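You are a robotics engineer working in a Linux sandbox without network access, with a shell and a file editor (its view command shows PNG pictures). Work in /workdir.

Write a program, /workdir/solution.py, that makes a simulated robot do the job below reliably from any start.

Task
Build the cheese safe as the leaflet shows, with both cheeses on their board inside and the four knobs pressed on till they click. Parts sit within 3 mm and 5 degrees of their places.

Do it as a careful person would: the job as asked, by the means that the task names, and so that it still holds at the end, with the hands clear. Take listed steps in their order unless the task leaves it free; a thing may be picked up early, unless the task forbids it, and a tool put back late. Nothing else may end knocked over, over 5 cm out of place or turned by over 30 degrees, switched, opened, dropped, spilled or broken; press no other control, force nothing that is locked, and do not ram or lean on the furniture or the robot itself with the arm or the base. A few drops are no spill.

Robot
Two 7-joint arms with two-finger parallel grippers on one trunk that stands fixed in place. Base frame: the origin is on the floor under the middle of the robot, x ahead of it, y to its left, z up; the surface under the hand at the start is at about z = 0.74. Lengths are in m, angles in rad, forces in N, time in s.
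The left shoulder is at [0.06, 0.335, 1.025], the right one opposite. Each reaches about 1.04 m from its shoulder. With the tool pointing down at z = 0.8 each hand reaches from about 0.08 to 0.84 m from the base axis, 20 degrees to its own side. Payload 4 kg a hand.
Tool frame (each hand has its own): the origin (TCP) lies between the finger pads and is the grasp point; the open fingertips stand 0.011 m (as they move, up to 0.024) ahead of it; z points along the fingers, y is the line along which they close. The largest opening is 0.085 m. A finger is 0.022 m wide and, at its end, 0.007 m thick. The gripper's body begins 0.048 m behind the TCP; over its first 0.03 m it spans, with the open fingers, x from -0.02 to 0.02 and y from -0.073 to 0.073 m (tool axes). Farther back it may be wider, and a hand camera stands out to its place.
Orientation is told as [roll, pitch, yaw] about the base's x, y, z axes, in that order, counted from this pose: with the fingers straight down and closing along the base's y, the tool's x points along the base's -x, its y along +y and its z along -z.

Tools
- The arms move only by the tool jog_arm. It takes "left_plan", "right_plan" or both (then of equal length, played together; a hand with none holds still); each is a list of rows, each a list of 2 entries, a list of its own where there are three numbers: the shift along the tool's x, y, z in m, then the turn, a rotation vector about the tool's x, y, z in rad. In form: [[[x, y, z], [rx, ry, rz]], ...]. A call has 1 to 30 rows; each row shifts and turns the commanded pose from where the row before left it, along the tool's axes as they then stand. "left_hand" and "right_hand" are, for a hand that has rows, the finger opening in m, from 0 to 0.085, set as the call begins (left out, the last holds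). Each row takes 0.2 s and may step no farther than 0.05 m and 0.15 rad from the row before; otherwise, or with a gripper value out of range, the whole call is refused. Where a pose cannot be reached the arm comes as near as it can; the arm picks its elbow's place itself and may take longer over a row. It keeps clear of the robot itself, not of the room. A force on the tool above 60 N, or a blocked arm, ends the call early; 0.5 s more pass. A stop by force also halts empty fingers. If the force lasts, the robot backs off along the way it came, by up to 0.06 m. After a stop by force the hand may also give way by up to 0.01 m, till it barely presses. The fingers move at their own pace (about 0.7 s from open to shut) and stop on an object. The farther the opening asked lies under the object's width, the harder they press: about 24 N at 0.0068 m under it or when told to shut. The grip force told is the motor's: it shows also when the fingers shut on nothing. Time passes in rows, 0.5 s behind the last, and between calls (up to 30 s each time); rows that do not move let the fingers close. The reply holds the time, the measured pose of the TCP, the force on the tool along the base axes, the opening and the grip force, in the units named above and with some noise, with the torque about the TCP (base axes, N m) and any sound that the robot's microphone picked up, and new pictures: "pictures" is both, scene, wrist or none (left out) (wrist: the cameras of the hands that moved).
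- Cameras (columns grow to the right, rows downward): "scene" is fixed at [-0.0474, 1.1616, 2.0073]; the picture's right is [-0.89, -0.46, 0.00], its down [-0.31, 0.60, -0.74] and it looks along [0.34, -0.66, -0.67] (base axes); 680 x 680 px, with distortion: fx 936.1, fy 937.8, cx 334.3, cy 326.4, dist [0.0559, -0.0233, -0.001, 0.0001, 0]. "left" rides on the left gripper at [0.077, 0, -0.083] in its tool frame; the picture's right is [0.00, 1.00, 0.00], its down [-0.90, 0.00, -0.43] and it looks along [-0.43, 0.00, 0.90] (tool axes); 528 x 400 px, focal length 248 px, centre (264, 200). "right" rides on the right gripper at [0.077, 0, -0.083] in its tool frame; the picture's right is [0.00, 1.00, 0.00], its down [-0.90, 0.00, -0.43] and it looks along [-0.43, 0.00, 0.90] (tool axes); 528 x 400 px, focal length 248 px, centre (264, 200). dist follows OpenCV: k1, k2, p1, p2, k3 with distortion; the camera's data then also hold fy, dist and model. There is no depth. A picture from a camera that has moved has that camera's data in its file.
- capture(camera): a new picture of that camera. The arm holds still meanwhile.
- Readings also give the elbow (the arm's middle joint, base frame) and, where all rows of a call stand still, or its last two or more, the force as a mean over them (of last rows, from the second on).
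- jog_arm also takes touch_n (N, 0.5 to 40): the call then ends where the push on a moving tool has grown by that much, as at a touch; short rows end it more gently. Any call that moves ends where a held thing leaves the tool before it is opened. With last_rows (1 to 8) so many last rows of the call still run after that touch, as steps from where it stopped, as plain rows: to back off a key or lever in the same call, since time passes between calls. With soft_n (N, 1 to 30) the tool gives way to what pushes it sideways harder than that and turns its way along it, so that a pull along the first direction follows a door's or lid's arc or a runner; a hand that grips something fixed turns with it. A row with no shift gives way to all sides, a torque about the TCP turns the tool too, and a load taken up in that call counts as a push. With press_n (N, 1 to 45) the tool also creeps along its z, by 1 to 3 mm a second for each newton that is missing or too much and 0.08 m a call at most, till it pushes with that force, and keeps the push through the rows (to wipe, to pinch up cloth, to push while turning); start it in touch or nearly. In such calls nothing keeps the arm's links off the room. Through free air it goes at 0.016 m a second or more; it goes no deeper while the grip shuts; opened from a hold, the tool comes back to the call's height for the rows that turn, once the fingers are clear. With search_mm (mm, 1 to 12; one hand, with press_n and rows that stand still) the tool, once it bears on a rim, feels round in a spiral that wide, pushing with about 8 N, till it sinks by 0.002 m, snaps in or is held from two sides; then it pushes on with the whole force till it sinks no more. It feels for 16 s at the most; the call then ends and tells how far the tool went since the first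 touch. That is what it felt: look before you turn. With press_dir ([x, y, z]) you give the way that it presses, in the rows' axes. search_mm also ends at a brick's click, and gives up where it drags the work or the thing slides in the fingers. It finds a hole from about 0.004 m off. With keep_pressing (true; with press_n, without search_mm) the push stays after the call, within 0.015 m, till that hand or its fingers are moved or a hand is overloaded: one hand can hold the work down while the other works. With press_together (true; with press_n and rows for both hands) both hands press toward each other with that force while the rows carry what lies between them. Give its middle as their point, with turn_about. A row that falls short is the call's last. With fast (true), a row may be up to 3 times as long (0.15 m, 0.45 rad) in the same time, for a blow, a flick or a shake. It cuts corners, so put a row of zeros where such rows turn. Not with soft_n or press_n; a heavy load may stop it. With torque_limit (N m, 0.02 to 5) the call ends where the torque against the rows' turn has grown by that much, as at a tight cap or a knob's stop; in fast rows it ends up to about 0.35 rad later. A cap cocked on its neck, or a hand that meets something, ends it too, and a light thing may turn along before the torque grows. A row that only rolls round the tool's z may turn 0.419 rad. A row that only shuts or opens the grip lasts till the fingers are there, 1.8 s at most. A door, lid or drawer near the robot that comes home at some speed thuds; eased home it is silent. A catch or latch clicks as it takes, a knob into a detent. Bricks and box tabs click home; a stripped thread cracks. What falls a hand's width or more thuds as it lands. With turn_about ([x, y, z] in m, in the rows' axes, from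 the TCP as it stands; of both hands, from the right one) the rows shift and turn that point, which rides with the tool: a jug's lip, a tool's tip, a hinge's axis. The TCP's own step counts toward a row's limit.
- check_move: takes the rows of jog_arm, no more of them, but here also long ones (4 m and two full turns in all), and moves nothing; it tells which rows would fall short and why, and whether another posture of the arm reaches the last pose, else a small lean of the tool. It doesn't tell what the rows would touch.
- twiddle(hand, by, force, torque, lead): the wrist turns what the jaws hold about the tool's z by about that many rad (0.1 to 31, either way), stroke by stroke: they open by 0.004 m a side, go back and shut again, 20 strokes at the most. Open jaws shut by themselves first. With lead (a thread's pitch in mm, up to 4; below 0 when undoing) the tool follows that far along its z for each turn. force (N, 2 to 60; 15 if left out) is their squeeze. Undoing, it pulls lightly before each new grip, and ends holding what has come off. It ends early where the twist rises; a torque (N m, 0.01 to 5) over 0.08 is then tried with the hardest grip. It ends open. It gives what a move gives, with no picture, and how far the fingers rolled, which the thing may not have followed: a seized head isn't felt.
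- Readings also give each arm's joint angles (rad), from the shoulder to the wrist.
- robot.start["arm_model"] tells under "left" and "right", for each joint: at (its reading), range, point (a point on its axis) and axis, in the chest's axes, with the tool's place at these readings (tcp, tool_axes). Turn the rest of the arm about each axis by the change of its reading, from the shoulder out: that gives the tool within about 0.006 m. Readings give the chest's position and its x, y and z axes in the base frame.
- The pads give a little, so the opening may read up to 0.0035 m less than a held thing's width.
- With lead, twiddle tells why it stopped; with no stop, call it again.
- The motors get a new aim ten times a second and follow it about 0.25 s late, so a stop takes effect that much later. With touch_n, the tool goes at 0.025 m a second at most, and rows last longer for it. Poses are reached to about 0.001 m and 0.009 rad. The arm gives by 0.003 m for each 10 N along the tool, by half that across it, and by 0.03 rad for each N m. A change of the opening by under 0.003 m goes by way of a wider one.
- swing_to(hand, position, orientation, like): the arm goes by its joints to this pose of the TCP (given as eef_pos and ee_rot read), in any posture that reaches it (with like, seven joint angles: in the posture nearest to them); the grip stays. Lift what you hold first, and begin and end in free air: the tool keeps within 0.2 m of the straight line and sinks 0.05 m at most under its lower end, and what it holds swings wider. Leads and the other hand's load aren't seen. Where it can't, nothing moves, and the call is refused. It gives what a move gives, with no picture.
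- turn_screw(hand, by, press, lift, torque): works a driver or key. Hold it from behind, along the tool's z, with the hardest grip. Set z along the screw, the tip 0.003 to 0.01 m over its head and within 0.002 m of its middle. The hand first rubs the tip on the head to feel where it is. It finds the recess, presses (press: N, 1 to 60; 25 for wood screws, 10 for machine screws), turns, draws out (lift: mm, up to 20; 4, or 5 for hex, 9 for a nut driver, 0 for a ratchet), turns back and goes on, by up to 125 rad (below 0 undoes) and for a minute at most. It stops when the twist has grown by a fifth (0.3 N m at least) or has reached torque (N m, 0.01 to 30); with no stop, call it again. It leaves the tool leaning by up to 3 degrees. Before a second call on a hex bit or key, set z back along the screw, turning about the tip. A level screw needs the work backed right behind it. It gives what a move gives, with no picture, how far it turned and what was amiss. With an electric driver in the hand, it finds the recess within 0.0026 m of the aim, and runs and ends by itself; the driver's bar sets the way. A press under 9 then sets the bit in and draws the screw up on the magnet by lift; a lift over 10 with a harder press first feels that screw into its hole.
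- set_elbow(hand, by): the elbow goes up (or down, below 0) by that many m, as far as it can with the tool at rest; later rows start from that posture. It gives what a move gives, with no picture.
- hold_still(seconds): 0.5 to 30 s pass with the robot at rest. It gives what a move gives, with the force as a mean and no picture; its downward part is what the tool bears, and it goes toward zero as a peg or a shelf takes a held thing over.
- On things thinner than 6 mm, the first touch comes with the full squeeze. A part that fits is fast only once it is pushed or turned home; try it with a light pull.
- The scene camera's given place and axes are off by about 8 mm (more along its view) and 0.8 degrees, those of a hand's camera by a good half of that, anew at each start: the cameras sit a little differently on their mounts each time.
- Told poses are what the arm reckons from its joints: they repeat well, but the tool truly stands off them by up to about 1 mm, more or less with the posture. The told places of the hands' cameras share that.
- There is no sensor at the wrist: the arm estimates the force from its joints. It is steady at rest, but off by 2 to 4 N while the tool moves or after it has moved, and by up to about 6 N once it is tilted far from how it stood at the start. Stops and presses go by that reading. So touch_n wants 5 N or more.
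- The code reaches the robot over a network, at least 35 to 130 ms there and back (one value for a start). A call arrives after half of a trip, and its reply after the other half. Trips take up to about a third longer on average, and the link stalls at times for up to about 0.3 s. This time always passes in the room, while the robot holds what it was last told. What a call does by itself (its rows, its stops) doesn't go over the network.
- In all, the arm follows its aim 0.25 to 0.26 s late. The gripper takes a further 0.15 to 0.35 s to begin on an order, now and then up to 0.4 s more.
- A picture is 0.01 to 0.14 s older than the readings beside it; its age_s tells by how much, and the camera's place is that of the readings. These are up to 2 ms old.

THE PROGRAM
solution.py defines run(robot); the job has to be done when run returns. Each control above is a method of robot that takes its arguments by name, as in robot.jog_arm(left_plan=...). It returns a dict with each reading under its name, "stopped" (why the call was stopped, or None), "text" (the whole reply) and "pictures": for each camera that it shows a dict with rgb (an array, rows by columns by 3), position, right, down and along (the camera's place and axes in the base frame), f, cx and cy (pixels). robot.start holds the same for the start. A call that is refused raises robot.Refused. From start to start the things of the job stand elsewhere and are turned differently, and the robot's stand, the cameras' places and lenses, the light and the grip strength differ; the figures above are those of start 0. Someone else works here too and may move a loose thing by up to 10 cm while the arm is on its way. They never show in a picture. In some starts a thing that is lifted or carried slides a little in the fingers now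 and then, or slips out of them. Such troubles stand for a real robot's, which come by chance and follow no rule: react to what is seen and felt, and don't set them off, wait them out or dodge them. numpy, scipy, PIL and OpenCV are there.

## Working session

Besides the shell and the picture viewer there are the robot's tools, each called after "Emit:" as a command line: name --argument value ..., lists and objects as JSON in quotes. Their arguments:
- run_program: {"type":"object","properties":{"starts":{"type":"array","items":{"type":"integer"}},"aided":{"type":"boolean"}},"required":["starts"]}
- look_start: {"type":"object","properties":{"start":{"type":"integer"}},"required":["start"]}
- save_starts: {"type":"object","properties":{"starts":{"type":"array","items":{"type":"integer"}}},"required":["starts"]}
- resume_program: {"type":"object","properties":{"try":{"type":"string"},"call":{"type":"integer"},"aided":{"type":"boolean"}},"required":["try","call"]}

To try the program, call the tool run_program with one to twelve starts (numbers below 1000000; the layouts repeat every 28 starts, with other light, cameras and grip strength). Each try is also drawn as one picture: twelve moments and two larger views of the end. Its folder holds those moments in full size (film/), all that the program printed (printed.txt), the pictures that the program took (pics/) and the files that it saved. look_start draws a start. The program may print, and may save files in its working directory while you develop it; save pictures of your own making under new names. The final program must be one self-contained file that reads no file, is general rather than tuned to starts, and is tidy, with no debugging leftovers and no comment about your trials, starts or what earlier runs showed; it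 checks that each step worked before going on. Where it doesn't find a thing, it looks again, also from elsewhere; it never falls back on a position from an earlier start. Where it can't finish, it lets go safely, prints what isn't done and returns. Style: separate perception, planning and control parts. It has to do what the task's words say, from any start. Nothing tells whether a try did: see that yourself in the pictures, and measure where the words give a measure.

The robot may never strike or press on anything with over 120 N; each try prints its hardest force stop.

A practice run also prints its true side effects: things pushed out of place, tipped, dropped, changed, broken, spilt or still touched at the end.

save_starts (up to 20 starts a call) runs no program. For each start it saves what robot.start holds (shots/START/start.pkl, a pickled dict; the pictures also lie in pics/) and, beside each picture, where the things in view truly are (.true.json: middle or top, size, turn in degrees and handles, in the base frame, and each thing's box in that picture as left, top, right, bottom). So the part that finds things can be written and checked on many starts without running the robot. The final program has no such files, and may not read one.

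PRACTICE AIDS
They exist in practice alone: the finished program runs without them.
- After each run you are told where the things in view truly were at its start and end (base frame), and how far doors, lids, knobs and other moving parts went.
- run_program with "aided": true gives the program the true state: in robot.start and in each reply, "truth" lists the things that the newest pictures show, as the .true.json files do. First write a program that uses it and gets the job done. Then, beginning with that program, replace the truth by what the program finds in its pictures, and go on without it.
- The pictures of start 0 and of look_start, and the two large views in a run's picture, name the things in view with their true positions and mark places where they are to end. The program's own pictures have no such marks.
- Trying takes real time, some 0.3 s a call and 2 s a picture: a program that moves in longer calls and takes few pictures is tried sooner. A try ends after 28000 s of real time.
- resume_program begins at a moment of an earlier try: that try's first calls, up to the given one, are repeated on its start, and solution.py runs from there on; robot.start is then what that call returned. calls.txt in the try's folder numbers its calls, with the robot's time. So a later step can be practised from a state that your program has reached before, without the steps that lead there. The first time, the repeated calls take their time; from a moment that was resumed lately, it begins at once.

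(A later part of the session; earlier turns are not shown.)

Emit:
run_program --starts '[332,333,334,335,336,337,338,339,340,341,342,343]'

```text
start 332: the program ran to its end; ended at 1005 s after 314 calls; force stops 0; side effects: none; picture: runs/045_start332/film.png
truly, at the start (base frame, m): cheese safe base middle [0.748, -0.147, 0.757], turned -170.0 degrees; corner post middle [0.558, 0.106, 0.811], turned -108.0 degrees; corner post middle [0.543, 0.058, 0.811], turned -108.0 degrees; corner post middle [0.528, 0.011, 0.811], turned -108.0 degrees; corner post middle [0.513, -0.037, 0.811], turned -108.0 degrees; short gauze panel middle [0.628, -0.361, 0.792], turned -115.0 degrees; short gauze panel middle [0.665, -0.378, 0.792], turned -115.0 degrees; long gauze panel middle [0.701, -0.395, 0.792], turned -115.0 degrees; long gauze panel middle [0.737, -0.413, 0.792], turned -115.0 degrees; cheese board middle [0.551, -0.164, 0.758], turned -70.0 degrees; small goat cheese middle [0.529, -0.424, 0.755], turned -52.0 degrees; small goat cheese middle [0.729, -0.595, 0.755], turned 171.0 degrees; cheese safe roof middle [0.736, 0.121, 0.761], turned 97.0 degrees; wooden knob middle [0.927, 0.076, 0.753], turned -50.0 degrees; wooden knob middle [0.789, 0.297, 0.753], turned -97.0 degrees; wooden knob middle [0.748, 0.305, 0.753], turned 89.0 degrees
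truly, at the end (base frame, m): cheese safe base middle [0.624, -0.18, 0.757], turned -170.0 degrees; corner post middle [0.535, -0.139, 0.817], turned -80.0 degrees; corner post middle [0.555, -0.249, 0.816], turned 10.0 degrees; short gauze panel middle [0.545, -0.194, 0.813], turned -80.0 degrees; long gauze panel middle [0.634, -0.235, 0.813], turned -170.0 degrees; cheese board middle [0.623, -0.181, 0.787], turned 10.0 degrees; cheese safe roof middle [0.624, -0.18, 0.88], turned 10.0 degrees; wooden knob middle [0.536, -0.139, 0.882], turned -99.0 degrees; wooden knob middle [0.555, -0.249, 0.882], turned -177.0 degrees; wooden knob middle [0.692, -0.11, 0.882], turned 69.0 degrees; wooden knob middle [0.713, -0.221, 0.882], turned 11.0 degrees
the cheese safe is built

start 333: the program ran to its end; ended at 961 s after 291 calls; force stops 0; side effects: none; picture: runs/045_start333/film.png
truly, at the start (base frame, m): cheese safe base middle [0.554, -0.145, 0.757], turned -14.0 degrees; corner post middle [0.532, 0.191, 0.811], turned -91.0 degrees; corner post middle [0.531, 0.141, 0.811], turned -91.0 degrees; corner post middle [0.531, 0.091, 0.811], turned -91.0 degrees; corner post middle [0.53, 0.041, 0.811], turned -91.0 degrees; short gauze panel middle [0.652, -0.372, 0.792], turned -80.0 degrees; short gauze panel middle [0.691, -0.365, 0.792], turned -80.0 degrees; long gauze panel middle [0.73, -0.357, 0.792], turned -80.0 degrees; long gauze panel middle [0.77, -0.35, 0.792], turned -80.0 degrees; cheese board middle [0.507, -0.352, 0.758], turned -48.0 degrees; small goat cheese middle [0.554, -0.564, 0.755], turned 5.0 degrees; small goat cheese middle [0.699, -0.538, 0.755], turned 49.0 degrees; cheese safe roof middle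 [0.722, 0.184, 0.761], turned -80.0 degrees; wooden knob middle [0.683, 0.034, 0.753], turned 21.0 degrees; wooden knob middle [0.454, 0.111, 0.753], turned -125.0 degrees; wooden knob middle [0.65, 0.358, 0.753], turned 50.0 degrees
truly, at the end (base frame, m): cheese safe base middle [0.554, -0.145, 0.757], turned -14.0 degrees; corner post middle [0.463, -0.181, 0.817], turned -14.0 degrees; long gauze panel middle [0.541, -0.2, 0.813], turned -13.0 degrees; cheese board middle [0.554, -0.146, 0.787], turned -14.0 degrees; small goat cheese middle [0.522, -0.138, 0.793], turned 35.0 degrees; cheese safe roof middle [0.554, -0.145, 0.88], turned 166.0 degrees; wooden knob middle [0.619, -0.219, 0.882], turned 8.0 degrees; wooden knob middle [0.645, -0.11, 0.882], turned -169.0 degrees; wooden knob middle [0.49, -0.072, 0.882], turned 21.0 degrees; wooden knob middle [0.463, -0.181, 0.882], turned 180.0 degrees
the cheese safe is built

start 334: the program ran to its end; ended at 906 s after 289 calls; force stops 0; side effects: none; picture: runs/045_start334/film.png
truly, at the start (base frame, m): cheese safe base middle [0.629, -0.154, 0.757], turned -178.0 degrees; corner post middle [0.459, 0.173, 0.811], turned -65.0 degrees; corner post middle [0.48, 0.128, 0.811], turned -65.0 degrees; corner post middle [0.502, 0.082, 0.811], turned -65.0 degrees; corner post middle [0.523, 0.037, 0.811], turned -65.0 degrees; short gauze panel middle [0.643, -0.344, 0.792], turned -110.0 degrees; short gauze panel middle [0.68, -0.357, 0.792], turned -110.0 degrees; long gauze panel middle [0.718, -0.371, 0.792], turned -110.0 degrees; long gauze panel middle [0.756, -0.385, 0.792], turned -110.0 degrees; cheese board middle [0.509, -0.411, 0.758], turned -32.0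 degrees; small goat cheese middle [0.636, -0.534, 0.755], turned 43.0 degrees; small goat cheese middle [0.919, -0.537, 0.755], turned -139.0 degrees; cheese safe roof middle [0.711, 0.142, 0.761], turned -149.0 degrees; wooden knob middle [0.596, 0.304, 0.753], turned -3.0 degrees; wooden knob middle [0.524, 0.268, 0.753], turned -39.0 degrees; wooden knob middle [0.738, 0.372, 0.753], turned 26.0 degrees
truly, at the end (base frame, m): cheese safe base middle [0.629, -0.154, 0.757], turned -178.0 degrees; corner post middle [0.707, -0.096, 0.816], turned -178.0 degrees; corner post middle [0.548, -0.101, 0.817], turned -88.0 degrees; corner post middle [0.551, -0.213, 0.816], turned 2.0 degrees; short gauze panel middle [0.71, -0.152, 0.813], turned -88.0 degrees; short gauze panel middle [0.55, -0.157, 0.813], turned -88.0 degrees; long gauze panel middle [0.631, -0.21, 0.813], turned -178.0 degrees; long gauze panel middle [0.628, -0.099, 0.813], turned -178.0 degrees; cheese board middle [0.63, -0.154, 0.787], turned 2.0 degrees; small goat cheese middle [0.664, -0.153, 0.793], turned 75.0 degrees; small goat cheese middle [0.596, -0.154, 0.793], turned -107.0 degrees; cheese safe roof middle [0.63, -0.154, 0.88], turned -178.0 degrees; wooden knob middle [0.707, -0.096, 0.882], turned -32.0 degrees; wooden knob middle [0.711, -0.207, 0.882], turned -67.0 degrees; wooden knob middle [0.551, -0.213, 0.882], turned 13.0 degrees; wooden knob middle [0.549, -0.101, 0.882], turned 70.0 degrees
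the cheese safe is built

start 335: the program ran to its end; ended at 1074 s after 318 calls; force stops 0; side effects: none; picture: runs/045_start335/film.png
truly, at the start (base frame, m): cheese safe base middle [0.501, -0.159, 0.757], turned 149.0 degrees; corner post middle [0.443, 0.194, 0.811], turned -112.0 degrees; corner post middle [0.424, 0.147, 0.811], turned -112.0 degrees; corner post middle [0.405, 0.101, 0.811], turned -112.0 degrees; corner post middle [0.386, 0.055, 0.811], turned -112.0 degrees; short gauze panel middle [0.567, -0.405, 0.792], turned -92.0 degrees; short gauze panel middle [0.607, -0.406, 0.792], turned -92.0 degrees; long gauze panel middle [0.647, -0.408, 0.792], turned -92.0 degrees; long gauze panel middle [0.687, -0.409, 0.792], turned -92.0 degrees; cheese board middle [0.436, -0.378, 0.758], turned -25.0 degrees; small goat cheese middle [0.391, -0.498, 0.755], turned 128.0 degrees; small goat cheese middle [0.497, -0.512, 0.755], turned -29.0 degrees; cheese safe roof middle [0.627, 0.117, 0.761], turned -92.0 degrees; wooden knob middle [0.542, 0.268, 0.753], turned 148.0 degrees; wooden knob middle [0.512, 0.377, 0.753], turned -152.0 degrees; wooden knob middle [0.605, 0.356, 0.753], turned -156.0 degrees
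truly, at the end (base frame, m): cheese safe base middle [0.501, -0.159, 0.757], turned 149.0 degrees; corner post middle [0.541, -0.249, 0.816], turned 58.0 degrees; corner post middle [0.463, -0.07, 0.816], turned -121.0 degrees; corner post middle [0.404, -0.165, 0.817], turned -30.0 degrees; short gauze panel middle [0.433, -0.117, 0.813], turned 58.0 degrees; long gauze panel middle [0.472, -0.207, 0.813], turned -31.0 degrees; cheese board middle [0.501, -0.159, 0.787], turned -31.0 degrees; small goat cheese middle [0.53, -0.177, 0.793], turned 141.0 degrees; small goat cheese middle [0.474, -0.142, 0.793], turned -16.0 degrees; cheese safe roof middle [0.501, -0.158, 0.88], turned -31.0 degrees; wooden knob middle [0.599, -0.153, 0.882], turned 138.0 degrees; wooden knob middle [0.404, -0.165, 0.882], turned 131.0 degrees; wooden knob middle [0.463, -0.07, 0.882], turned 158.0 degrees; wooden knob middle [0.541, -0.249, 0.882], turned -42.0 degrees; panel holder middle [0.627, -0.407, 0.754], turned -92.0 degrees
the knob isn't where it was; looking again
the cheese safe is built

start 336: the program ran to its end; ended at 1007 s after 314 calls; force stops 0; side effects: none; picture: runs/045_start336/film.png
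truly, at the start (base frame, m): cheese safe base middle [0.496, -0.152, 0.757], turned -88.0 degrees; corner post middle [0.493, 0.169, 0.811], turned -94.0 degrees; corner post middle [0.489, 0.119, 0.811], turned -94.0 degrees; corner post middle [0.486, 0.069, 0.811], turned -94.0 degrees; corner post middle [0.483, 0.019, 0.811], turned -94.0 degrees; short gauze panel middle [0.561, -0.377, 0.792], turned -95.0 degrees; short gauze panel middle [0.601, -0.381, 0.792], turned -95.0 degrees; long gauze panel middle [0.641, -0.384, 0.792], turned -95.0 degrees; long gauze panel middle [0.681, -0.388, 0.792], turned -95.0 degrees; cheese board middle [0.66, -0.07, 0.758], turned 85.0 degrees; small goat cheese middle [0.845, -0.498, 0.755], turned 128.0 degrees; small goat cheese middle [0.7, -0.565, 0.755], turned 81.0 degrees; cheese safe roof middle [0.643, 0.126, 0.761], turned -85.0 degrees; wooden knob middle [0.852, 0.199, 0.753], turned -37.0 degrees; wooden knob middle [0.755, 0.292, 0.753], turned 162.0 degrees; wooden knob middle [0.653, 0.399, 0.753], turned -153.0 degrees
truly, at the end (base frame, m): cheese safe base middle [0.496, -0.152, 0.757], turned -88.0 degrees; corner post middle [0.555, -0.23, 0.817], turned 92.0 degrees; corner post middle [0.443, -0.234, 0.816], turned 2.0 degrees; short gauze panel middle [0.499, -0.232, 0.813], turned -178.0 degrees; long gauze panel middle [0.552, -0.15, 0.813], turned -88.0 degrees; cheese board middle [0.497, -0.152, 0.787], turned 92.0 degrees; small goat cheese middle [0.499, -0.186, 0.793], turned 173.0 degrees; cheese safe roof middle [0.497, -0.151, 0.88], turned -88.0 degrees; wooden knob middle [0.438, -0.074, 0.882], turned -35.0 degrees; wooden knob middle [0.55, -0.07, 0.882], turned 176.0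 degrees; wooden knob middle [0.443, -0.234, 0.882], turned 133.0 degrees; wooden knob middle [0.555, -0.23, 0.882], turned 66.0 degrees
the knob isn't where it was; looking again
the cheese safe is built

start 337: the program ran to its end; ended at 1425 s after 404 calls; force stops 0; side effects: none; picture: runs/045_start337/film.png
truly, at the start (base frame, m): cheese safe base middle [0.692, -0.174, 0.757], turned 10.0 degrees; corner post middle [0.575, 0.221, 0.811], turned -90.0 degrees; corner post middle [0.575, 0.171, 0.811], turned -90.0 degrees; corner post middle [0.575, 0.121, 0.811], turned -90.0 degrees; corner post middle [0.574, 0.071, 0.811], turned -90.0 degrees; short gauze panel middle [0.694, -0.398, 0.792], turned -98.0 degrees; short gauze panel middle [0.734, -0.404, 0.792], turned -98.0 degrees; long gauze panel middle [0.774, -0.41, 0.792], turned -98.0 degrees; long gauze panel middle [0.813, -0.415, 0.792], turned -98.0 degrees; cheese board middle [0.509, -0.167, 0.758], turned 95.0 degrees; small goat cheese middle [0.722, -0.646, 0.755], turned 20.0 degrees; small goat cheese middle [0.505, -0.384, 0.755], turned -161.0 degrees; cheese safe roof middle [0.698, 0.089, 0.761], turned -89.0 degrees; wooden knob middle [0.578, -0.049, 0.753], turned 71.0 degrees; wooden knob middle [0.813, 0.046, 0.753], turned -4.0 degrees; wooden knob middle [0.497, 0.102, 0.753], turned 6.0 degrees
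truly, at the end (base frame, m): cheese safe base middle [0.626, -0.191, 0.757], turned 10.0 degrees; corner post middle [0.538, -0.15, 0.817], turned -80.0 degrees; corner post middle [0.557, -0.26, 0.816], turned 10.0 degrees; corner post middle [0.696, -0.122, 0.816], turned -170.0 degrees; short gauze panel middle [0.548, -0.205, 0.813], turned -80.0 degrees; long gauze panel middle [0.635, -0.246, 0.813], turned -170.0 degrees; long gauze panel middle [0.617, -0.136, 0.813], turned -170.0 degrees; cheese board middle [0.625, -0.193, 0.787], turned 10.0 degrees; cheese safe roof middle [0.626, -0.191, 0.88], turned -170.0 degrees; wooden knob middle [0.557, -0.26, 0.882], turned -39.0 degrees; wooden knob middle [0.538, -0.15, 0.882], turned -14.0 degrees; wooden knob middle [0.714, -0.233, 0.882], turned -45.0 degrees; wooden knob middle [0.696, -0.122, 0.882], turned -131.0 degrees
the knob slipped out; looking again
the knob needs a closer look; looking again
the knob isn't where it was; looking again
the cheese safe is built

start 338: the program ran to its end; ended at 3667 s after 850 calls; force stops 0; side effects: none; picture: runs/045_start338/film.png
truly, at the start (base frame, m): cheese safe base middle [0.612, -0.201, 0.757], turned -149.0 degrees; corner post middle [0.509, 0.12, 0.811], turned -96.0 degrees; corner post middle [0.503, 0.071, 0.811], turned -96.0 degrees; corner post middle [0.498, 0.021, 0.811], turned -96.0 degrees; corner post middle [0.493, -0.029, 0.811], turned -96.0 degrees; short gauze panel middle [0.595, -0.438, 0.792], turned -89.0 degrees; short gauze panel middle [0.635, -0.437, 0.792], turned -89.0 degrees; long gauze panel middle [0.675, -0.437, 0.792], turned -89.0 degrees; long gauze panel middle [0.715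, -0.437, 0.792], turned -89.0 degrees; cheese board middle [0.479, -0.502, 0.758], turned -44.0 degrees; small goat cheese middle [0.648, -0.64, 0.755], turned 114.0 degrees; small goat cheese middle [0.455, -0.37, 0.755], turned 135.0 degrees; cheese safe roof middle [0.719, 0.06, 0.761], turned -81.0 degrees; wooden knob middle [0.409, 0.039, 0.753], turned 75.0 degrees; wooden knob middle [0.673, 0.203, 0.753], turned 47.0 degrees; wooden knob middle [0.867, 0.132, 0.753], turned -115.0 degrees
truly, at the end (base frame, m): cheese safe base middle [0.612, -0.201, 0.757], turned -149.0 degrees; corner post middle [0.652, -0.112, 0.816], turned -149.0 degrees; corner post middle [0.515, -0.195, 0.817], turned -59.0 degrees; corner post middle [0.573, -0.291, 0.816], turned 31.0 degrees; short gauze panel middle [0.68, -0.16, 0.813], turned -59.0 degrees; short gauze panel middle [0.544, -0.242, 0.813], turned -59.0 degrees; long gauze panel middle [0.641, -0.249, 0.813], turned 31.0 degrees; long gauze panel middle [0.584, -0.153, 0.813], turned 31.0 degrees; cheese board middle [0.612, -0.201, 0.787], turned 31.0 degrees; small goat cheese middle [0.642, -0.183, 0.793], turned 161.0 degrees; small goat cheese middle [0.584, -0.219, 0.793], turned 166.0 degrees; cheese safe roof middle [0.612, -0.201, 0.88], turned -149.0 degrees; wooden knob middle [0.652, -0.112, 0.882], turned 6.0 degrees; wooden knob middle [0.575, -0.012, 0.753], turned -54.0 degrees; wooden knob middle [0.573, -0.291, 0.882], turned -60.0 degrees
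the knob isn't where it was; looking again
the knob fell out of the fingers; looking again
the knob doesn't click on; trying again
the knob doesn't click on; trying again
the knob doesn't click on; trying again
the knob can't be put in; looking again
the fingers missed the knob; looking again
the knob isn't where it was; looking again
the knob isn't where it was; looking again
no knob can be brought to its place; looking again
no knob can be brought to its place; looking again
no knob can be brought to its place; looking again
no knob can be brought to its place; looking again
no knob can be brought to its place; looking again
no knob can be brought to its place; looking again
no knob can be brought to its place; looking again
no knob can be brought to its place; looking again
no knob can be brought to its place; looking again
stopping: giving up on a knob
not in place: knob

start 339: the program ran to its end; ended at 879 s after 283 calls; force stops 0; side effects: none; picture: runs/045_start339/film.png
truly, at the start (base frame, m): cheese safe base middle [0.617, -0.151, 0.757], turned -87.0 degrees; corner post middle [0.444, 0.149, 0.811], turned -76.0 degrees; corner post middle [0.456, 0.1, 0.811], turned -76.0 degrees; corner post middle [0.468, 0.052, 0.811], turned -76.0 degrees; corner post middle [0.48, 0.003, 0.811], turned -76.0 degrees; short gauze panel middle [0.54, -0.364, 0.792], turned -93.0 degrees; short gauze panel middle [0.58, -0.366, 0.792], turned -93.0 degrees; long gauze panel middle [0.62, -0.368, 0.792], turned -93.0 degrees; long gauze panel middle [0.659, -0.37, 0.792], turned -93.0 degrees; cheese board middle [0.427, -0.319, 0.758], turned 152.0 degrees; small goat cheese middle [0.556, -0.559, 0.755], turned 3.0 degrees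; small goat cheese middle [0.771, -0.558, 0.755], turned -121.0 degrees; cheese safe roof middle [0.632, 0.138, 0.761], turned -78.0 degrees; wooden knob middle [0.452, 0.292, 0.753], turned 76.0 degrees; wooden knob middle [0.471, 0.211, 0.753], turned -70.0 degrees; wooden knob middle [0.636, 0.363, 0.753], turned -140.0 degrees
truly, at the end (base frame, m): cheese safe base middle [0.617, -0.151, 0.757], turned -87.0 degrees; corner post middle [0.669, -0.068, 0.816], turned -177.0 degrees; corner post middle [0.558, -0.073, 0.817], turned -87.0 degrees; corner post middle [0.565, -0.233, 0.816], turned 3.0 degrees; short gauze panel middle [0.621, -0.23, 0.813], turned 3.0 degrees; short gauze panel middle [0.613, -0.071, 0.813], turned 3.0 degrees; long gauze panel middle [0.673, -0.148, 0.813], turned 93.0 degrees; long gauze panel middle [0.561, -0.153, 0.813], turned 93.0 degrees; cheese board middle [0.617, -0.152, 0.787], turned 92.0 degrees; small goat cheese middle [0.619, -0.185, 0.793], turned 110.0 degrees; small goat cheese middle [0.616, -0.117, 0.793], turned -13.0 degrees; cheese safe roof middle [0.618, -0.15, 0.88], turned -87.0 degrees; wooden knob middle [0.669, -0.068, 0.882], turned 18.0 degrees; wooden knob middle [0.677, -0.228, 0.882], turned -113.0 degrees; wooden knob middle [0.558, -0.074, 0.882], turned -167.0 degrees; wooden knob middle [0.565, -0.233, 0.882], turned -17.0 degrees
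the cheese safe is built

start 340: the program ran to its end; ended at 1237 s after 364 calls; force stops 0; side effects: none; picture: runs/045_start340/film.png
truly, at the start (base frame, m): cheese safe base middle [0.493, -0.034, 0.757], turned 5.0 degrees; corner post middle [0.494, 0.304, 0.811], turned -115.0 degrees; corner post middle [0.473, 0.259, 0.811], turned -115.0 degrees; corner post middle [0.452, 0.213, 0.811], turned -115.0 degrees; corner post middle [0.431, 0.168, 0.811], turned -115.0 degrees; short gauze panel middle [0.599, -0.247, 0.792], turned -79.0 degrees; short gauze panel middle [0.638, -0.239, 0.792], turned -79.0 degrees; long gauze panel middle [0.678, -0.232, 0.792], turned -79.0 degrees; long gauze panel middle [0.717, -0.224, 0.792], turned -79.0 degrees; cheese board middle [0.478, -0.283, 0.758], turned -138.0 degrees; small goat cheese middle [0.617, -0.501, 0.755], turned -75.0 degrees; small goat cheese middle [0.614, -0.384, 0.755], turned 4.0 degrees; cheese safe roof middle [0.637, 0.251, 0.761], turned -91.0 degrees; wooden knob middle [0.773, 0.468, 0.753], turned -56.0 degrees; wooden knob middle [0.423, 0.392, 0.753], turned 165.0 degrees; wooden knob middle [0.787, 0.37, 0.753], turned 156.0 degrees
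truly, at the end (base frame, m): cheese safe base middle [0.493, -0.034, 0.757], turned 5.0 degrees; corner post middle [0.417, -0.097, 0.816], turned 5.0 degrees; long gauze panel middle [0.497, -0.09, 0.813], turned 5.0 degrees; cheese board middle [0.493, -0.034, 0.787], turned -175.0 degrees; small goat cheese middle [0.46, -0.036, 0.793], turned 84.0 degrees; cheese safe roof middle [0.493, -0.034, 0.88], turned -175.0 degrees; wooden knob middle [0.417, -0.097, 0.882], turned -156.0 degrees; wooden knob middle [0.568, 0.028, 0.882], turned 141.0 degrees; wooden knob middle [0.409, 0.014, 0.882], turned 145.0 degrees; wooden knob middle [0.577, -0.083, 0.882], turned 18.0 degrees
the cheese can't be drawn out; looking again
the post fell out of the fingers; looking again
the post needs a closer look; looking again
the cheese safe is built

start 341: the program ran to its end; ended at 1101 s after 320 calls; force stops 0; side effects: none; picture: runs/045_start341/film.png
truly, at the start (base frame, m): cheese safe base middle [0.442, -0.137, 0.757], turned -179.0 degrees; corner post middle [0.428, 0.241, 0.811], turned -84.0 degrees; corner post middle [0.434, 0.191, 0.811], turned -84.0 degrees; corner post middle [0.439, 0.141, 0.811], turned -84.0 degrees; corner post middle [0.444, 0.092, 0.811], turned -84.0 degrees; short gauze panel middle [0.519, -0.359, 0.792], turned -77.0 degrees; short gauze panel middle [0.558, -0.35, 0.792], turned -77.0 degrees; long gauze panel middle [0.597, -0.341, 0.792], turned -77.0 degrees; long gauze panel middle [0.636, -0.332, 0.792], turned -77.0 degrees; cheese board middle [0.632, -0.543, 0.758], turned -139.0 degrees; small goat cheese middle [0.386, -0.541, 0.755], turned -28.0 degrees; small goat cheese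 middle [0.738, -0.42, 0.755], turned -28.0 degrees; cheese safe roof middle [0.586, 0.191, 0.761], turned -84.0 degrees; wooden knob middle [0.507, 0.356, 0.753], turned 40.0 degrees; wooden knob middle [0.613, 0.343, 0.753], turned 143.0 degrees; wooden knob middle [0.528, 0.036, 0.753], turned -59.0 degrees
truly, at the end (base frame, m): cheese safe base middle [0.442, -0.137, 0.757], turned -179.0 degrees; corner post middle [0.523, -0.191, 0.817], turned 91.0 degrees; corner post middle [0.52, -0.08, 0.816], turned -179.0 degrees; corner post middle [0.361, -0.083, 0.817], turned -89.0 degrees; corner post middle [0.363, -0.195, 0.816], turned 1.0 degrees; long gauze panel middle [0.443, -0.193, 0.813], turned 1.0 degrees; cheese board middle [0.443, -0.137, 0.787], turned -179.0 degrees; small goat cheese middle [0.41, -0.138, 0.793], turned 18.0 degrees; small goat cheese middle [0.477, -0.137, 0.793], turned -12.0 degrees; cheese safe roof middle [0.441, -0.137, 0.88], turned -179.0 degrees; wooden knob middle [0.361, -0.083, 0.882], turned -48.0 degrees; wooden knob middle [0.363, -0.195, 0.882], turned 54.0 degrees; wooden knob middle [0.522, -0.191, 0.882], turned -58.0 degrees; wooden knob middle [0.52, -0.08, 0.882], turned 28.0 degrees; panel holder middle [0.577, -0.346, 0.754], turned -77.0 degrees
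the roof isn't where it was; looking again
the cheese safe is built

start 342: the program ran to its end; ended at 963 s after 294 calls; force stops 0; side effects: none; picture: runs/045_start342/film.png
truly, at the start (base frame, m): cheese safe base middle [0.582, -0.146, 0.757], turned 83.0 degrees; corner post middle [0.517, 0.218, 0.811], turned -95.0 degrees; corner post middle [0.512, 0.168, 0.811], turned -95.0 degrees; corner post middle [0.508, 0.119, 0.811], turned -95.0 degrees; corner post middle [0.503, 0.069, 0.811], turned -95.0 degrees; short gauze panel middle [0.602, -0.371, 0.792], turned -90.0 degrees; short gauze panel middle [0.642, -0.371, 0.792], turned -90.0 degrees; long gauze panel middle [0.682, -0.371, 0.792], turned -90.0 degrees; long gauze panel middle [0.722, -0.371, 0.792], turned -90.0 degrees; cheese board middle [0.475, -0.372, 0.758], turned -126.0 degrees; small goat cheese middle [0.613, -0.597, 0.755], turned 148.0 degrees; small goat cheese middle [0.828, -0.538, 0.755], turned -100.0 degrees; cheese safe roof middle [0.656, 0.199, 0.761], turned 102.0 degrees; wooden knob middle [0.78, 0.345, 0.753], turned 114.0 degrees; wooden knob middle [0.792, 0.111, 0.753], turned 47.0 degrees; wooden knob middle [0.917, 0.113, 0.753], turned 70.0 degrees
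truly, at the end (base frame, m): cheese safe base middle [0.582, -0.146, 0.757], turned 83.0 degrees; corner post middle [0.537, -0.061, 0.816], turned -97.0 degrees; corner post middle [0.518, -0.219, 0.817], turned -7.0 degrees; short gauze panel middle [0.592, -0.067, 0.813], turned -7.0 degrees; short gauze panel middle [0.574, -0.226, 0.813], turned -7.0 degrees; long gauze panel middle [0.527, -0.14, 0.813], turned 83.0 degrees; cheese board middle [0.583, -0.146, 0.787], turned -97.0 degrees; small goat cheese middle [0.588, -0.112, 0.793], turned -114.0 degrees; small goat cheese middle [0.58, -0.18, 0.793], turned 148.0 degrees; cheese safe roof middle [0.583, -0.146, 0.88], turned 83.0 degrees; wooden knob middle [0.537, -0.061, 0.882], turned -20.0 degrees; wooden knob middle [0.518, -0.219, 0.882], turned 3.0 degrees; wooden knob middle [0.629, -0.233, 0.882], turned 38.0 degrees
the cheese safe is built

start 343: the program ran to its end; ended at 814 s after 271 calls; force stops 0; side effects: none; picture: runs/045_start343/film.png
truly, at the start (base frame, m): cheese safe base middle [0.652, -0.228, 0.757], turned -177.0 degrees; corner post middle [0.504, 0.1, 0.811], turned -118.0 degrees; corner post middle [0.481, 0.056, 0.811], turned -118.0 degrees; corner post middle [0.457, 0.012, 0.811], turned -118.0 degrees; corner post middle [0.434, -0.032, 0.811], turned -118.0 degrees; short gauze panel middle [0.555, -0.444, 0.792], turned -109.0 degrees; short gauze panel middle [0.593, -0.457, 0.792], turned -109.0 degrees; long gauze panel middle [0.631, -0.471, 0.792], turned -109.0 degrees; long gauze panel middle [0.668, -0.484, 0.792], turned -109.0 degrees; cheese board middle [0.442, -0.237, 0.758], turned -79.0 degrees; small goat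 cheese middle [0.754, -0.67, 0.755], turned 119.0 degrees; small goat cheese middle [0.451, -0.355, 0.755], turned 173.0 degrees; cheese safe roof middle [0.713, 0.091, 0.761], turned 2.0 degrees; wooden knob middle [0.726, 0.314, 0.753], turned -168.0 degrees; wooden knob middle [0.566, 0.314, 0.753], turned 45.0 degrees; wooden knob middle [0.518, 0.203, 0.753], turned 56.0 degrees
truly, at the end (base frame, m): cheese safe base middle [0.652, -0.228, 0.757], turned -177.0 degrees; corner post middle [0.57, -0.176, 0.816], turned -87.0 degrees; corner post middle [0.575, -0.288, 0.816], turned 3.0 degrees; short gauze panel middle [0.573, -0.232, 0.813], turned -88.0 degrees; long gauze panel middle [0.655, -0.285, 0.813], turned -177.0 degrees; cheese board middle [0.652, -0.228, 0.787], turned 3.0 degrees; cheese safe roof middle [0.652, -0.228, 0.88], turned 3.0 degrees; wooden knob middle [0.57, -0.176, 0.882], turned 150.0 degrees; wooden knob middle [0.575, -0.288, 0.882], turned 4.0 degrees; wooden knob middle [0.735, -0.281, 0.882], turned 29.0 degrees; wooden knob middle [0.729, -0.169, 0.882], turned 16.0 degrees; panel holder middle [0.612, -0.464, 0.754], turned -109.0 degrees
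the cheese safe is built
```

```bash
cd /workdir; ls -l --time-style=full-iso runs/045_start*/printed.txt | awk '{print $7,$9}'; ls runs/045_start338/pics/*.png | xargs -n1 basename | cut -c1-5 | tr '\n' ' ' | cut -c 400-; echo; ls runs/045_start338/film
```

```text
16:33:40.612838092 runs/045_start332/printed.txt
16:30:28.268522305 runs/045_start333/printed.txt
16:32:42.412516281 runs/045_start334/printed.txt
16:30:24.704522465 runs/045_start335/printed.txt
16:29:59.124918161 runs/045_start336/printed.txt
16:37:00.256504702 runs/045_start337/printed.txt
17:29:32.316363146 runs/045_start338/printed.txt
16:26:21.516533387 runs/045_start339/printed.txt
16:33:08.652945449 runs/045_start340/printed.txt
16:33:57.181223406 runs/045_start341/printed.txt
16:29:48.036524112 runs/045_start342/printed.txt
16:22:27.768543884 runs/045_start343/printed.txt
_r 169_r 172_l 173_r 174_l 175_r 176_l 177_r 178_l 182_r 183_l 186_r 188_r 191_r 194_l 195_r 196_l 197_r 198_l 201_r 202_l 206_r 207_l 210_r 212_r 215_r 218_l 219_r 220_l 221_r 222_l 223_r 224_l 227_r 228_l 232_r 234_r 236_r 239_r 241_r 242_r 247_r 250_r 252_r 255_r 256_r 257_r 261_r 266_l 268_l 270_l 272_l 276_l 280_l 283_l 285_l 288_l 293_l 295_l 298_l 299_l 300_l 304_l 307_l 309_l 313_l 314_l 315_l 319_l 321_l 324_l 332_r 336_l 339_l 341_l 343_l 345_l 347_l 351_l 355_l 357_l 362_l 364_l 366_l 370_l 372_l 375_l 381_r 383_r 387_l 390_l 394_r 396_r 399_r 400_r 401_r 408_r 410_l 411_r 412_l 413_r 414_l 420_r 421_l 422_r 423_l 424_r 425_l 431_r 432_r 433_r 437_r 442_l 444_l 448_l 451_l 455_l 458_l 462_l 464_l 466_l 470_l 472_l 476_l 479_l 483_l 485_l 487_l 494_l 496_l 498_l 503_l 505_l 509_l 511_l 515_l 520_r 522_r 530_l 532_l 536_l 539_l 544_l 546_l 550_l 552_l 554_l 558_l 560_l 564_l 567_l 571_l 573_l 575_l 582_r 585_r 589_l 591_l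 593_l 595_l 599_l 602_l 607_l 609_l 615_r 619_r 621_r 625_r 629_r 631_r 637_r 639_r 643_l 645_l 649_r 653_r 655_r 660_r 662_r 669_l 671_l 675_l 678_l 682_l 687_r 691_l 693_l 697_l 700_l 702_l 704_l 706_l 709_r 711_r 714_r 716_r 719_l 721_l 725_r 729_l 731_l 735_l 740_r 742_r 748_r 750_r 754_l 756_l 760_r 762_r 765_r 769_r 773_r 775_r 779_l 781_l 785_r 787_r 792_l 794_l 798_r 800_r 804_l 806_l 809_l 811_l 813_l 815_l 819_r 821_r 823_r 825_r 827_r 831_r 835_l 837_l 841_r 844_r 848_l 850_l 854_r 856_r 860_l 862_l 866_r 869_r 873_l 875_l 878_l 880_l 882_l 884_l 887_r 889_r 891_r 893_r 895_r 899_r 904_l 906_l 910_r 912_r 916_l 918_l 

00_0s.png
01_74s.png
02_203s.png
03_320s.png
04_505s.png
05_802s.png
06_1225s.png
07_1511s.png
08_1882s.png
09_2339s.png
10_3034s.png
11_3667s.png
```

View /workdir/runs/045_start338/film.png

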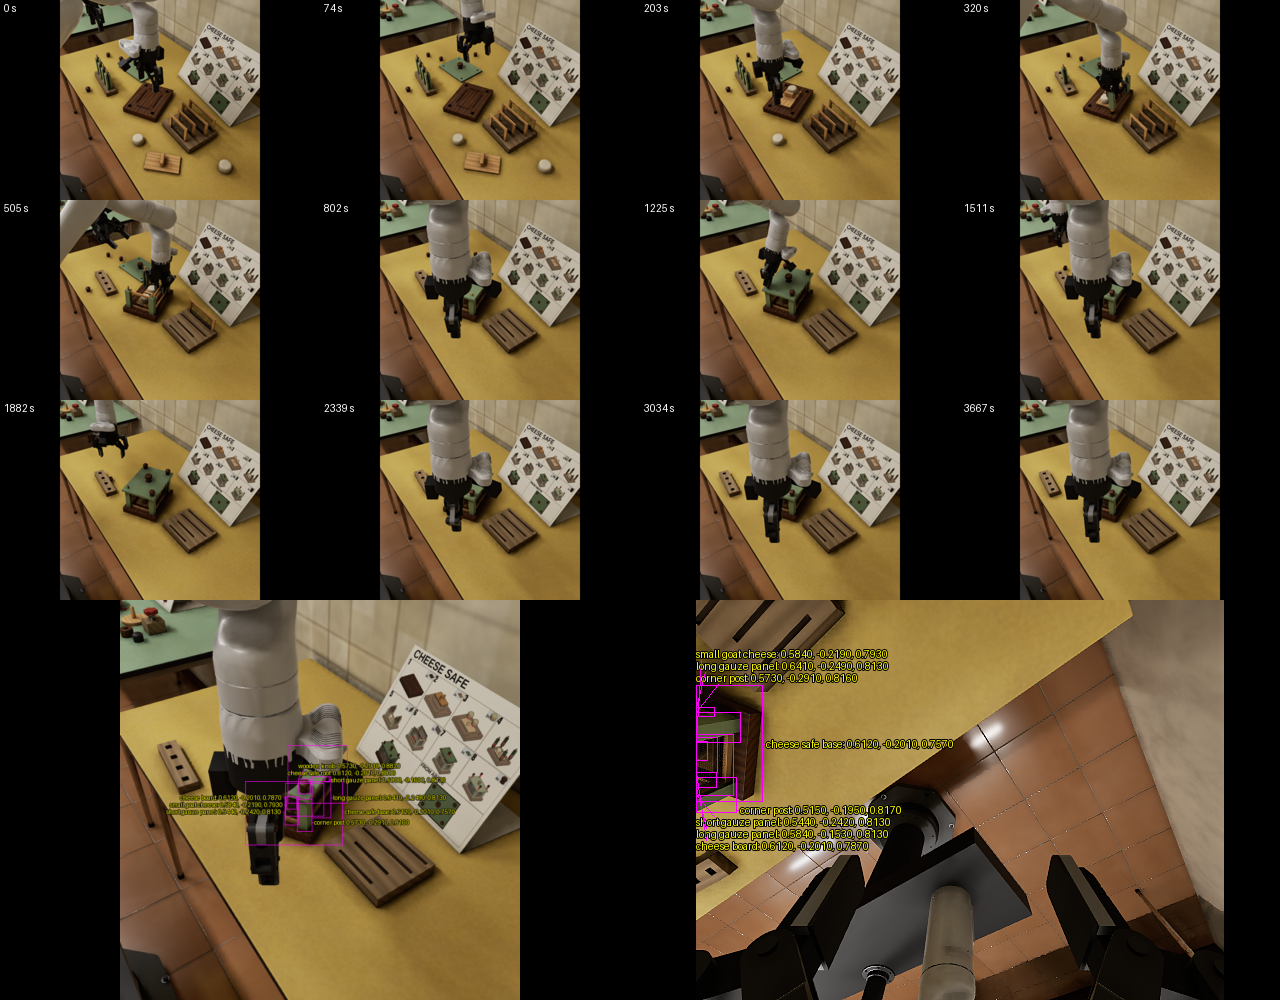

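```bash
cd /workdir; sed -n 243,640p dev/src/60_job.py
```

```text
    def see_load(self):
        """Measures how the thing sits in the hand."""
        self.carry()
        thing, _, grip, _ = self.load
        pads = self.arm.tool @ pads_in_tool(grip.width)
        if self.bench.track_held(thing, self.views(), pads, rolls=thing.shape is KNOB or grip.outward).bad:
            raise Mishap(f"the {thing.name} isn't to be made out in the hand")
        self.load = self.load._replace(hold=inverse(self.arm.tool) @ thing.pose)

    def hand_over(self, plan):
        """Passes the held thing to the other hand."""
        giver, taker, thing = self.arm, plan.arm, plan.thing
        self.travel(plan.meeting @ inverse(self.load.hold))
        self.see_load()
        self.move(plan.meeting @ inverse(self.load.hold), pace=0.01)
        taker.swing(thing.pose @ plan.grip.tool @ pose(-Planner.REACH_IN * Z))
        for back in (65 * MM, 0):
            target = thing.pose @ plan.grip.tool @ pose(-back * Z)
            arrived = taker.follow(target, opening=plan.grip.opening, touch_n=7, look=True)
            if (found := self.bench.discord(thing, taker.view)).good:
                thing.pose = found.change @ thing.pose
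        if arrived:
            taker.shut()
        if not (arrived and taker.holds(plan.grip.width)):
            taker.open(plan.grip.opening)
            taker.follow(taker.aim @ pose(-Planner.REACH_IN * Z))
            raise Mishap(f"the {thing.name} couldn't be handed over")
        self.load = self.gripped(plan)._replace(origin=self.load.origin)
        giver.open(plan.giver.grip.opening)
        giver.follow(giver.aim @ pose(-Planner.REACH_IN * Z), pace=0.015)
        self.use(taker)

    def above(self, plan, rise, skew):
        """The tool's pose for the held thing that far above its goal, turned by skew about the end that is in view."""
        tool = shifted(plan.seat.spun(plan.spin) @ inverse(self.load.hold), rise * Z)
        return turned(tool, skew * Z, apply(tool, 0.05 * X))

    def see_seat(self, seat):
        if seat.carrier:
            self.see(seat.carrier)
        for guide in seat.guides:
            self.bench.track_guide(guide.part, guide.drawn, self.arm.view)

    def line_up(self, plan, skew):
        """Brings the held thing down to just above the mouth of its seat, measuring both on the way."""
        arm, seat, skin = self.arm, plan.seat, plan.thing.shape.skin
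        for rise in (seat.hover, seat.depth + 3 * MM):
            target = self.above(plan, rise, skew)
            sink = plan.thing.skin[:, 2].min() - apply(target @ self.load.hold, skin)[:, 2].min()
            self.move(arm.linkage.eased(shifted(target, max(sink, 0) * Z)), target, touch_n=8, look=True)
            if seat.name != "roof":
                self.see_seat(seat)
            self.see_load()
        target, foot = self.above(plan, seat.depth + 3 * MM, skew), apply(self.load.hold, skin[skin[:, 2] < 5 * MM])
        for _ in range(3):
            astray = np.linalg.norm((apply(arm.tool, foot) - apply(target, foot))[:, :2], axis=1).max()
            if astray < 0.8 * MM and gap(arm.tool, target)[1] < 0.012:
                break
            arm.follow(between(arm.aim, arm.corrected(target), 0.7))

    def still_up(self, seat):
        """How far the held thing is above its goal."""
        self.carry()
        return self.load.thing.centre[2] - apply(seat.goal, self.load.thing.shape.centre)[2]

    def push(self, seat, force):
        """Lowers the held thing till it bears; tells how far it then is above its goal."""
        self.arm.follow(shifted(self.arm.aim, -(self.still_up(seat) + 6 * MM) * Z), touch_n=force, rest=2)
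        return self.still_up(seat)

    def enter_grooves(self):
        """Lowers a panel a little way, and checks that no corner has caught on a post and swung it in the fingers."""
        hold = self.load.hold
        free = self.arm.follow(shifted(self.arm.aim, -12 * MM * Z), touch_n=7, look=True)
        self.see_load()
        if not free or gap(hold, self.load.hold)[1] > 0.03:
            raise Mishap(f"the {self.load.thing.name} caught on a post")

    def click_on(self, seat):
        """Presses a knob onto its dowel till it clicks; hardest only if the dowel is well in."""
        heard = len(self.arm.sounds)
        for force in (7, 10, 14):
            if force < 14 or self.still_up(seat) < 6 * MM:
                self.push(seat, force)
                if "snap" in self.arm.sounds[heard:]:
                    return
        raise Mishap("the knob doesn't click on")

    def lower(self, plan):
        """Lowers the held thing into its seat, till it is felt or heard to be all the way in."""
        arm, seat = self.arm, plan.seat
        if seat.name == "knob" and seat.carrier:
            return self.click_on(seat)
        if seat.name == "cheese":
            arm.follow(shifted(arm.aim, -self.still_up(seat) * Z), touch_n=6)
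        elif not seat.carrier:
            arm.follow(shifted(arm.aim, (self.bench.height - arm.aim[2, 3]) * Z), pace=0.004, touch_n=6)
        else:
            grooved = seat.guides and "panel" in seat.name
            if grooved:
                self.enter_grooves()
            if self.push(seat, 7) > max(seat.depth / 2, 3 * MM) and not grooved:
                arm.press(12, search_mm=4)
            if self.still_up(seat) > 3 * MM:
                self.push(seat, 10)
        if self.still_up(seat) > np.clip(seat.depth / 2, 3.5 * MM, 7 * MM) and not self.looks_seated(plan):
            raise Mishap(f"the {seat.name} doesn't go in")

    def looks_seated(self, plan):
        """Whether the views show the held thing in its seat rather than where the hand has it, as after a slide."""
        self.arm.look()
        views, places = self.views(), (plan.seat.spun(plan.spin), plan.thing.pose)
        seated, held = (self.bench.support_at(plan.thing, place, views) for place in places)
        return seated > max(held + 0.05, LIKELY)

    def try_seat(self, plan, skew):
        """Carries the held thing over its seat and puts it in; tells whether the grip still allows that."""
        seat = plan.seat
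        self.cross(self.above(plan, seat.hover, skew), look=True)
        if skew or "panel" in seat.name:
            self.watch(seat)
        self.carry()
        if seat.name != "roof":
            self.see_seat(seat)
        self.see_load()
        slid = np.greater(gap(self.load.actual.pads, plan.grip.pads), (3 * MM, 3 * DEG)).any()
        if slid and not self.planner.allows(plan, self.load.actual):
            return False
        self.line_up(plan, skew)
        self.lower(plan)
        return True

    def insert(self, plan):
        """Brings the held thing into a seat and lets go of it."""
        thing, seat = plan.thing, plan.seat
        self.use(plan.arm)
        for skew in (0, 0.008, -0.008):
            try:
                if not self.try_seat(plan, skew):
                    break
                thing.pose, thing.holder, seat.part = seat.spun(plan.spin), seat.carrier, thing
                thing.fallen = thing.astray = tilt_of(thing.pose) > 0.2
                return self.let_go(plan)
            except Mishap as mishap:
                if not self.load:
                    raise
                print(f"{mishap}; trying again")
                self.arm.lift(max(seat.hover - self.still_up(seat), 5 * MM), pace=0.01)
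                self.carry()
                if seat.carrier and seat.carrier.astray:
                    self.arm.lift(0.06, look=True)
                    self.carry()
                    self.bench.relocate(seat.carrier, [self.arm.view], 0.13)
                    seat.carrier.astray = False
        raise Mishap(f"the {seat.name} can't be put in")

    def let_go(self, pick):
        """Opens the fingers, draws them off the thing and looks at it."""
        self.arm.open(pick.grip.opening)
        self.load = None
        self.arm.lift(pick.thing.skin[:, 2].max() - self.arm.tool[2, 3] + 58 * MM, look=True)

    def put_away(self):
        """Puts the held thing into its rack or on the table, or at least sets it down without a fall."""
        thing, _, grip, _ = self.load
        with suppress(Mishap):
            if plan := self.planner.stowage(self.arm, self.load):
                self.insert(plan)
        thing.astray = True
        if self.load:
            self.arm.lift(self.bench.height - thing.skin[:, 2].min(), touch_n=6)
            self.carry()
            self.let_go(Pick(0, self.arm, thing, grip))

    def bring(self, plan):
        """Carries a transfer through; the hands are empty afterwards, come what may."""
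        thing = plan.thing
        thing.haunts = thing.haunt, replace(thing, pose=plan.seat.spun(plan.spin), holder=plan.seat.carrier).haunt
        try:
            self.take(plan.giver or plan)
            plan.seat.part = None
            if plan.giver:
                self.hand_over(plan)
            self.insert(plan)
        finally:
            if self.load:
                self.put_away()

    def poke(self, pick, shift):
        """Pushes or drags a thing over the table with shut fingers, and finds it again."""
        arm, thing, way = pick.arm, pick.thing, unit(shift)
        self.reach(pick)
        thing.fumbles, start = 0, arm.tool
        if pick.grip.outward:
            arm.follow(shifted(arm.aim, -20 * MM * Z), touch_n=5, rest=2)
            arm.press(9, arm.linkage.eased(shifted(arm.aim, shift + 10 * MM * way)), pace=0.004, rest=1)
        else:
            arm.follow(arm.linkage.eased(shifted(arm.aim, shift + 10 * MM * way)), touch_n=7)
        thing.pose = shifted(thing.pose, (arm.tool - start)[:3, 3] * (X + Y) - 10 * MM * way)
        arm.follow(shifted(arm.aim, 2 * MM * (Z - way)), arm.linkage.eased(shifted(arm.aim, 0.07 * Z)))
        self.search(thing)

    def slide(self, carrier, shift):
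        """Slides the base or a rack over the table by a part that sits in it, or the empty post rack by its sides."""
        back, plans = inverse(carrier.pose), []
        for part in self.bench.family(carrier)[1:]:
            if part.shape.symmetry:
                there = Seat(part.name, carrier, back @ shifted(part.pose, shift))
                plans.append(self.planner.transfer(self.arms, [part], there, HANDLING[part.name].grips, 0))
        if carrier.shape is POST_RACK and not plans:
            plans.append(self.planner.rack_pick(self.arms, carrier, shift))
        plan = min(filter(None, plans), key=lambda plan: plan.cost, default=None)
        if plan is None:
            raise Mishap(f"the {carrier.name} can't be shifted")
        self.reach(plan)
        self.arm.shut()
        way, goal = unit(shift), carrier.pose[:3, 3] + shift
        for _ in range(3):
            rest, start = (goal - carrier.pose[:3, 3]) @ way, self.arm.tool
            if rest > 1.5 * MM:
                self.arm.follow(shifted(self.arm.aim, rest * way), pace=0.005, look=True)
                self.bench.move(carrier, pose((self.arm.tool - start)[:3, 3] @ way * way))
                self.bench.track(carrier, [self.arm.view], lead=0)
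        self.arm.follow(shifted(self.arm.aim, -3 * MM * way))
        self.let_go(plan)
        self.see(plan.thing)


class Builder(Handler):
    """Takes the leaflet's steps one by one, looking before and after each."""

    TRIES = 14

    def __init__(self, robot):
        super().__init__(robot)
        self.seats = []
        self.homes = {}

    @property
    def open_seats(self):
        return [seat for seat in self.seats if not seat.done]

    def next_seat(self):
        """The first open seat, unless a part has fallen on its way to a later one."""
        fallen = {part.name for part in self.bench.named(*PARTS) if part.fallen}
        return first(seat for seat in self.open_seats if seat.tries and seat.name in fallen) or self.open_seats[0]

    def loose_parts(self, name):
        return [thing for thing in self.bench.named(name) if all(seat.part is not thing for seat in self.seats)]

    def bring_nearer(self, base):
        """Slides the base nearer, by the board in it, if the arms can't reach all seats; tells whether it did."""
        shift = self.planner.base_shift(self.arms, base, self.open_seats) if self.seats[0].done else 0 * X
        if shift.any():
            self.slide(base, shift)
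        return shift.any()

    def shove(self, carrier, shift):
        """Slides the base or a rack out of the way; a rack is to go back later."""
        if carrier.shape is not BASE:
            self.homes.setdefault(carrier, carrier.centre)
        self.slide(carrier, shift)

    def make_room(self, part):
        """Moves a neighbour away from a part, as far as that undoes nothing but a bare post; tells whether it did."""
        guides = [guide for seat in self.seats if seat.part for guide in seat.guides]
        bare = [seat.part for seat in self.seats if seat.name == "post" and seat not in guides]
        for other in self.planner.neighbours(part):
            if other.name in PARTS:
                free = other in bare or not other.holder
                if free and (plan := self.planner.removal(self.arms, other, part.centre)):
                    self.bring(plan)
                    self.take_stock()
                    return True
            elif (other.shape is POST_RACK or self.bench.family(other)[1:]) and part not in self.bench.stack(other):
                if (shift := self.planner.retreat(other, part.centre)).any():
                    self.shove(other, shift)
                    return True
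        return False

    def clear_way(self, seat, parts):
        """Slides a rack aside, pushes one of some parts into the open, or makes room round it; tells whether it did."""
        racks = [rack for rack in self.bench.named("post rack", "panel rack") if len(self.bench.family(rack)) > 1]
        loose = [part for part in parts if not part.holder]
        if clearing := self.planner.way_clearing(self.arms, parts, seat, racks):
            self.shove(*clearing)
        elif poke := first(self.planner.poke(self.arms, part) for part in loose):
            self.poke(*poke)
        else:
            return any(map(self.make_room, loose))
        return True

    def tidy(self):
        """Slides the racks back that have been moved aside by more than a little."""
        while self.homes:
            rack, home = self.homes.popitem()
            if np.linalg.norm(home - rack.centre) > 0.045:
                self.slide(rack, (home - rack.centre) * (X + Y))

    def choose(self, seat):
        """Plans the next move for a seat: with the part that is in it already, a fallen one, or any loose one.

        A part that has fallen on or beside the base is got out before others are put round it.
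        """
        def rescue(things):
            return first(self.planner.rescue(self.arms, thing, seat) for thing in things)

        for _ in range(6):
            parts = [seat.part] if seat.part else self.loose_parts(seat.name)
            fallen, standing = [part for part in parts if part.fallen], [part for part in parts if not part.fallen]
            close = [part for part in fallen if seat.carrier in self.planner.neighbours(part)]
            if poke := first(self.planner.poke(self.arms, part) for part in fallen if part.fumbles >= 2):
                self.poke(*poke)
            elif plan := rescue(fallen):
                return plan
            elif close and self.clear_way(seat, close):
                continue
            elif plan := self.planner.transfer(self.arms, standing, seat, HANDLING[seat.name].grips):
                return self.planner.detour(self.arms, plan) or plan
            elif self.bring_nearer(seat.carrier):
                continue
            elif plan := rescue(standing):
                return plan
            elif not self.clear_way(seat, parts):
                raise Mishap(f"no {seat.name} can be brought to its place", max(parts, key=lambda part: part.fallen))
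        raise Mishap(f"the way to a {seat.name} is still barred")

    def clicked(self, seat, sounds):
        """Whether a knob is fast, by what was heard; a pop that isn't its own puts the other knobs in doubt."""
        fast = seat.clicked
        for sound in sounds:
            if sound == "pop" and not fast:
                for other in self.seats:
                    other.done &= other.name != "knob"
            fast = {"snap": True, "pop": False}.get(sound, fast)
        return fast

    def fill(self, seat):
        """Brings a part into a seat, or a step nearer to it, and checks how it sits.

        A post that has been lying is looked at from all sides, as its grooves may have been hidden.
        """
        if seat.tries == 1:
            self.tidy()
        if seat is self.seats[1]:
            self.bring_nearer(seat.carrier)
        plan = self.choose(seat)
        if plan.seat.name == "roof" and plan.seat is seat and not seat.part:
            self.use(plan.arm)
            self.travel(shifted(seat.spun(plan.spin) @ plan.grip.tool, 24 * MM * Z), plan.grip.opening)
            self.see_seat(seat)
        plan.arm.sounds.clear()
        unsure = plan.thing.shape is POST and plan.thing.fallen
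        try:
            self.bring(plan)
        finally:
            seat.clicked = seat.name == "knob" and self.clicked(seat, plan.arm.sounds)
        found = self.bench.track(plan.thing, self.views())
        if plan.thing.shape is POST:
            self.bench.face_grooves(plan.thing, [self.arm.view])
        seen = found.good and found.support > (0.5 if seat.name == "cheese" else 0.6)
        if unsure or not (seen and plan.seat.holds(plan.thing)):
            raise Mishap(f"the {seat.name} needs a closer look", plan.thing)
        if plan.seat is seat:
            if seat.name == "knob" and not seat.clicked:
                raise Mishap("the knob didn't click")
            seat.done = True

    def take_stock(self):
        """Notes which seats hold their parts, after things have been found anew.

        Where a part has been put in again and again, and still seems a little off, the pictures are trusted less.
        """
        for seat in self.seats:
            if seat.done and seat.holds(seat.part, 5 * MM, 6 * DEG):
                continue
            if seat.part and not seat.taken_by(seat.part):
                seat.part, seat.clicked = None, False
            for part in self.loose_parts(seat.name):
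                if not seat.part and seat.taken_by(part):
                    seat.part = part
            if seat.part:
                seat.part.holder, seat.part.fallen = seat.carrier, False
            fast, leeway = seat.clicked or seat.name != "knob", np.interp(seat.tries, (1, 4), (3.5, 5)) * MM
            seat.done = bool(seat.part and seat.holds(seat.part, leeway, 6 * DEG) and fast)

    def build(self):
        self.survey(self.bench.discover)
        self.seats = leaflet_seats(self.bench.named("base")[0])
        while self.open_seats:
            seat = self.next_seat()
            seat.tries += 1
            if seat.tries > self.TRIES:
                raise Mishap(f"giving up on a {seat.name}")
            try:
                self.fill(seat)
            except Mishap as mishap:
                print(f"{mishap}; looking again")
```

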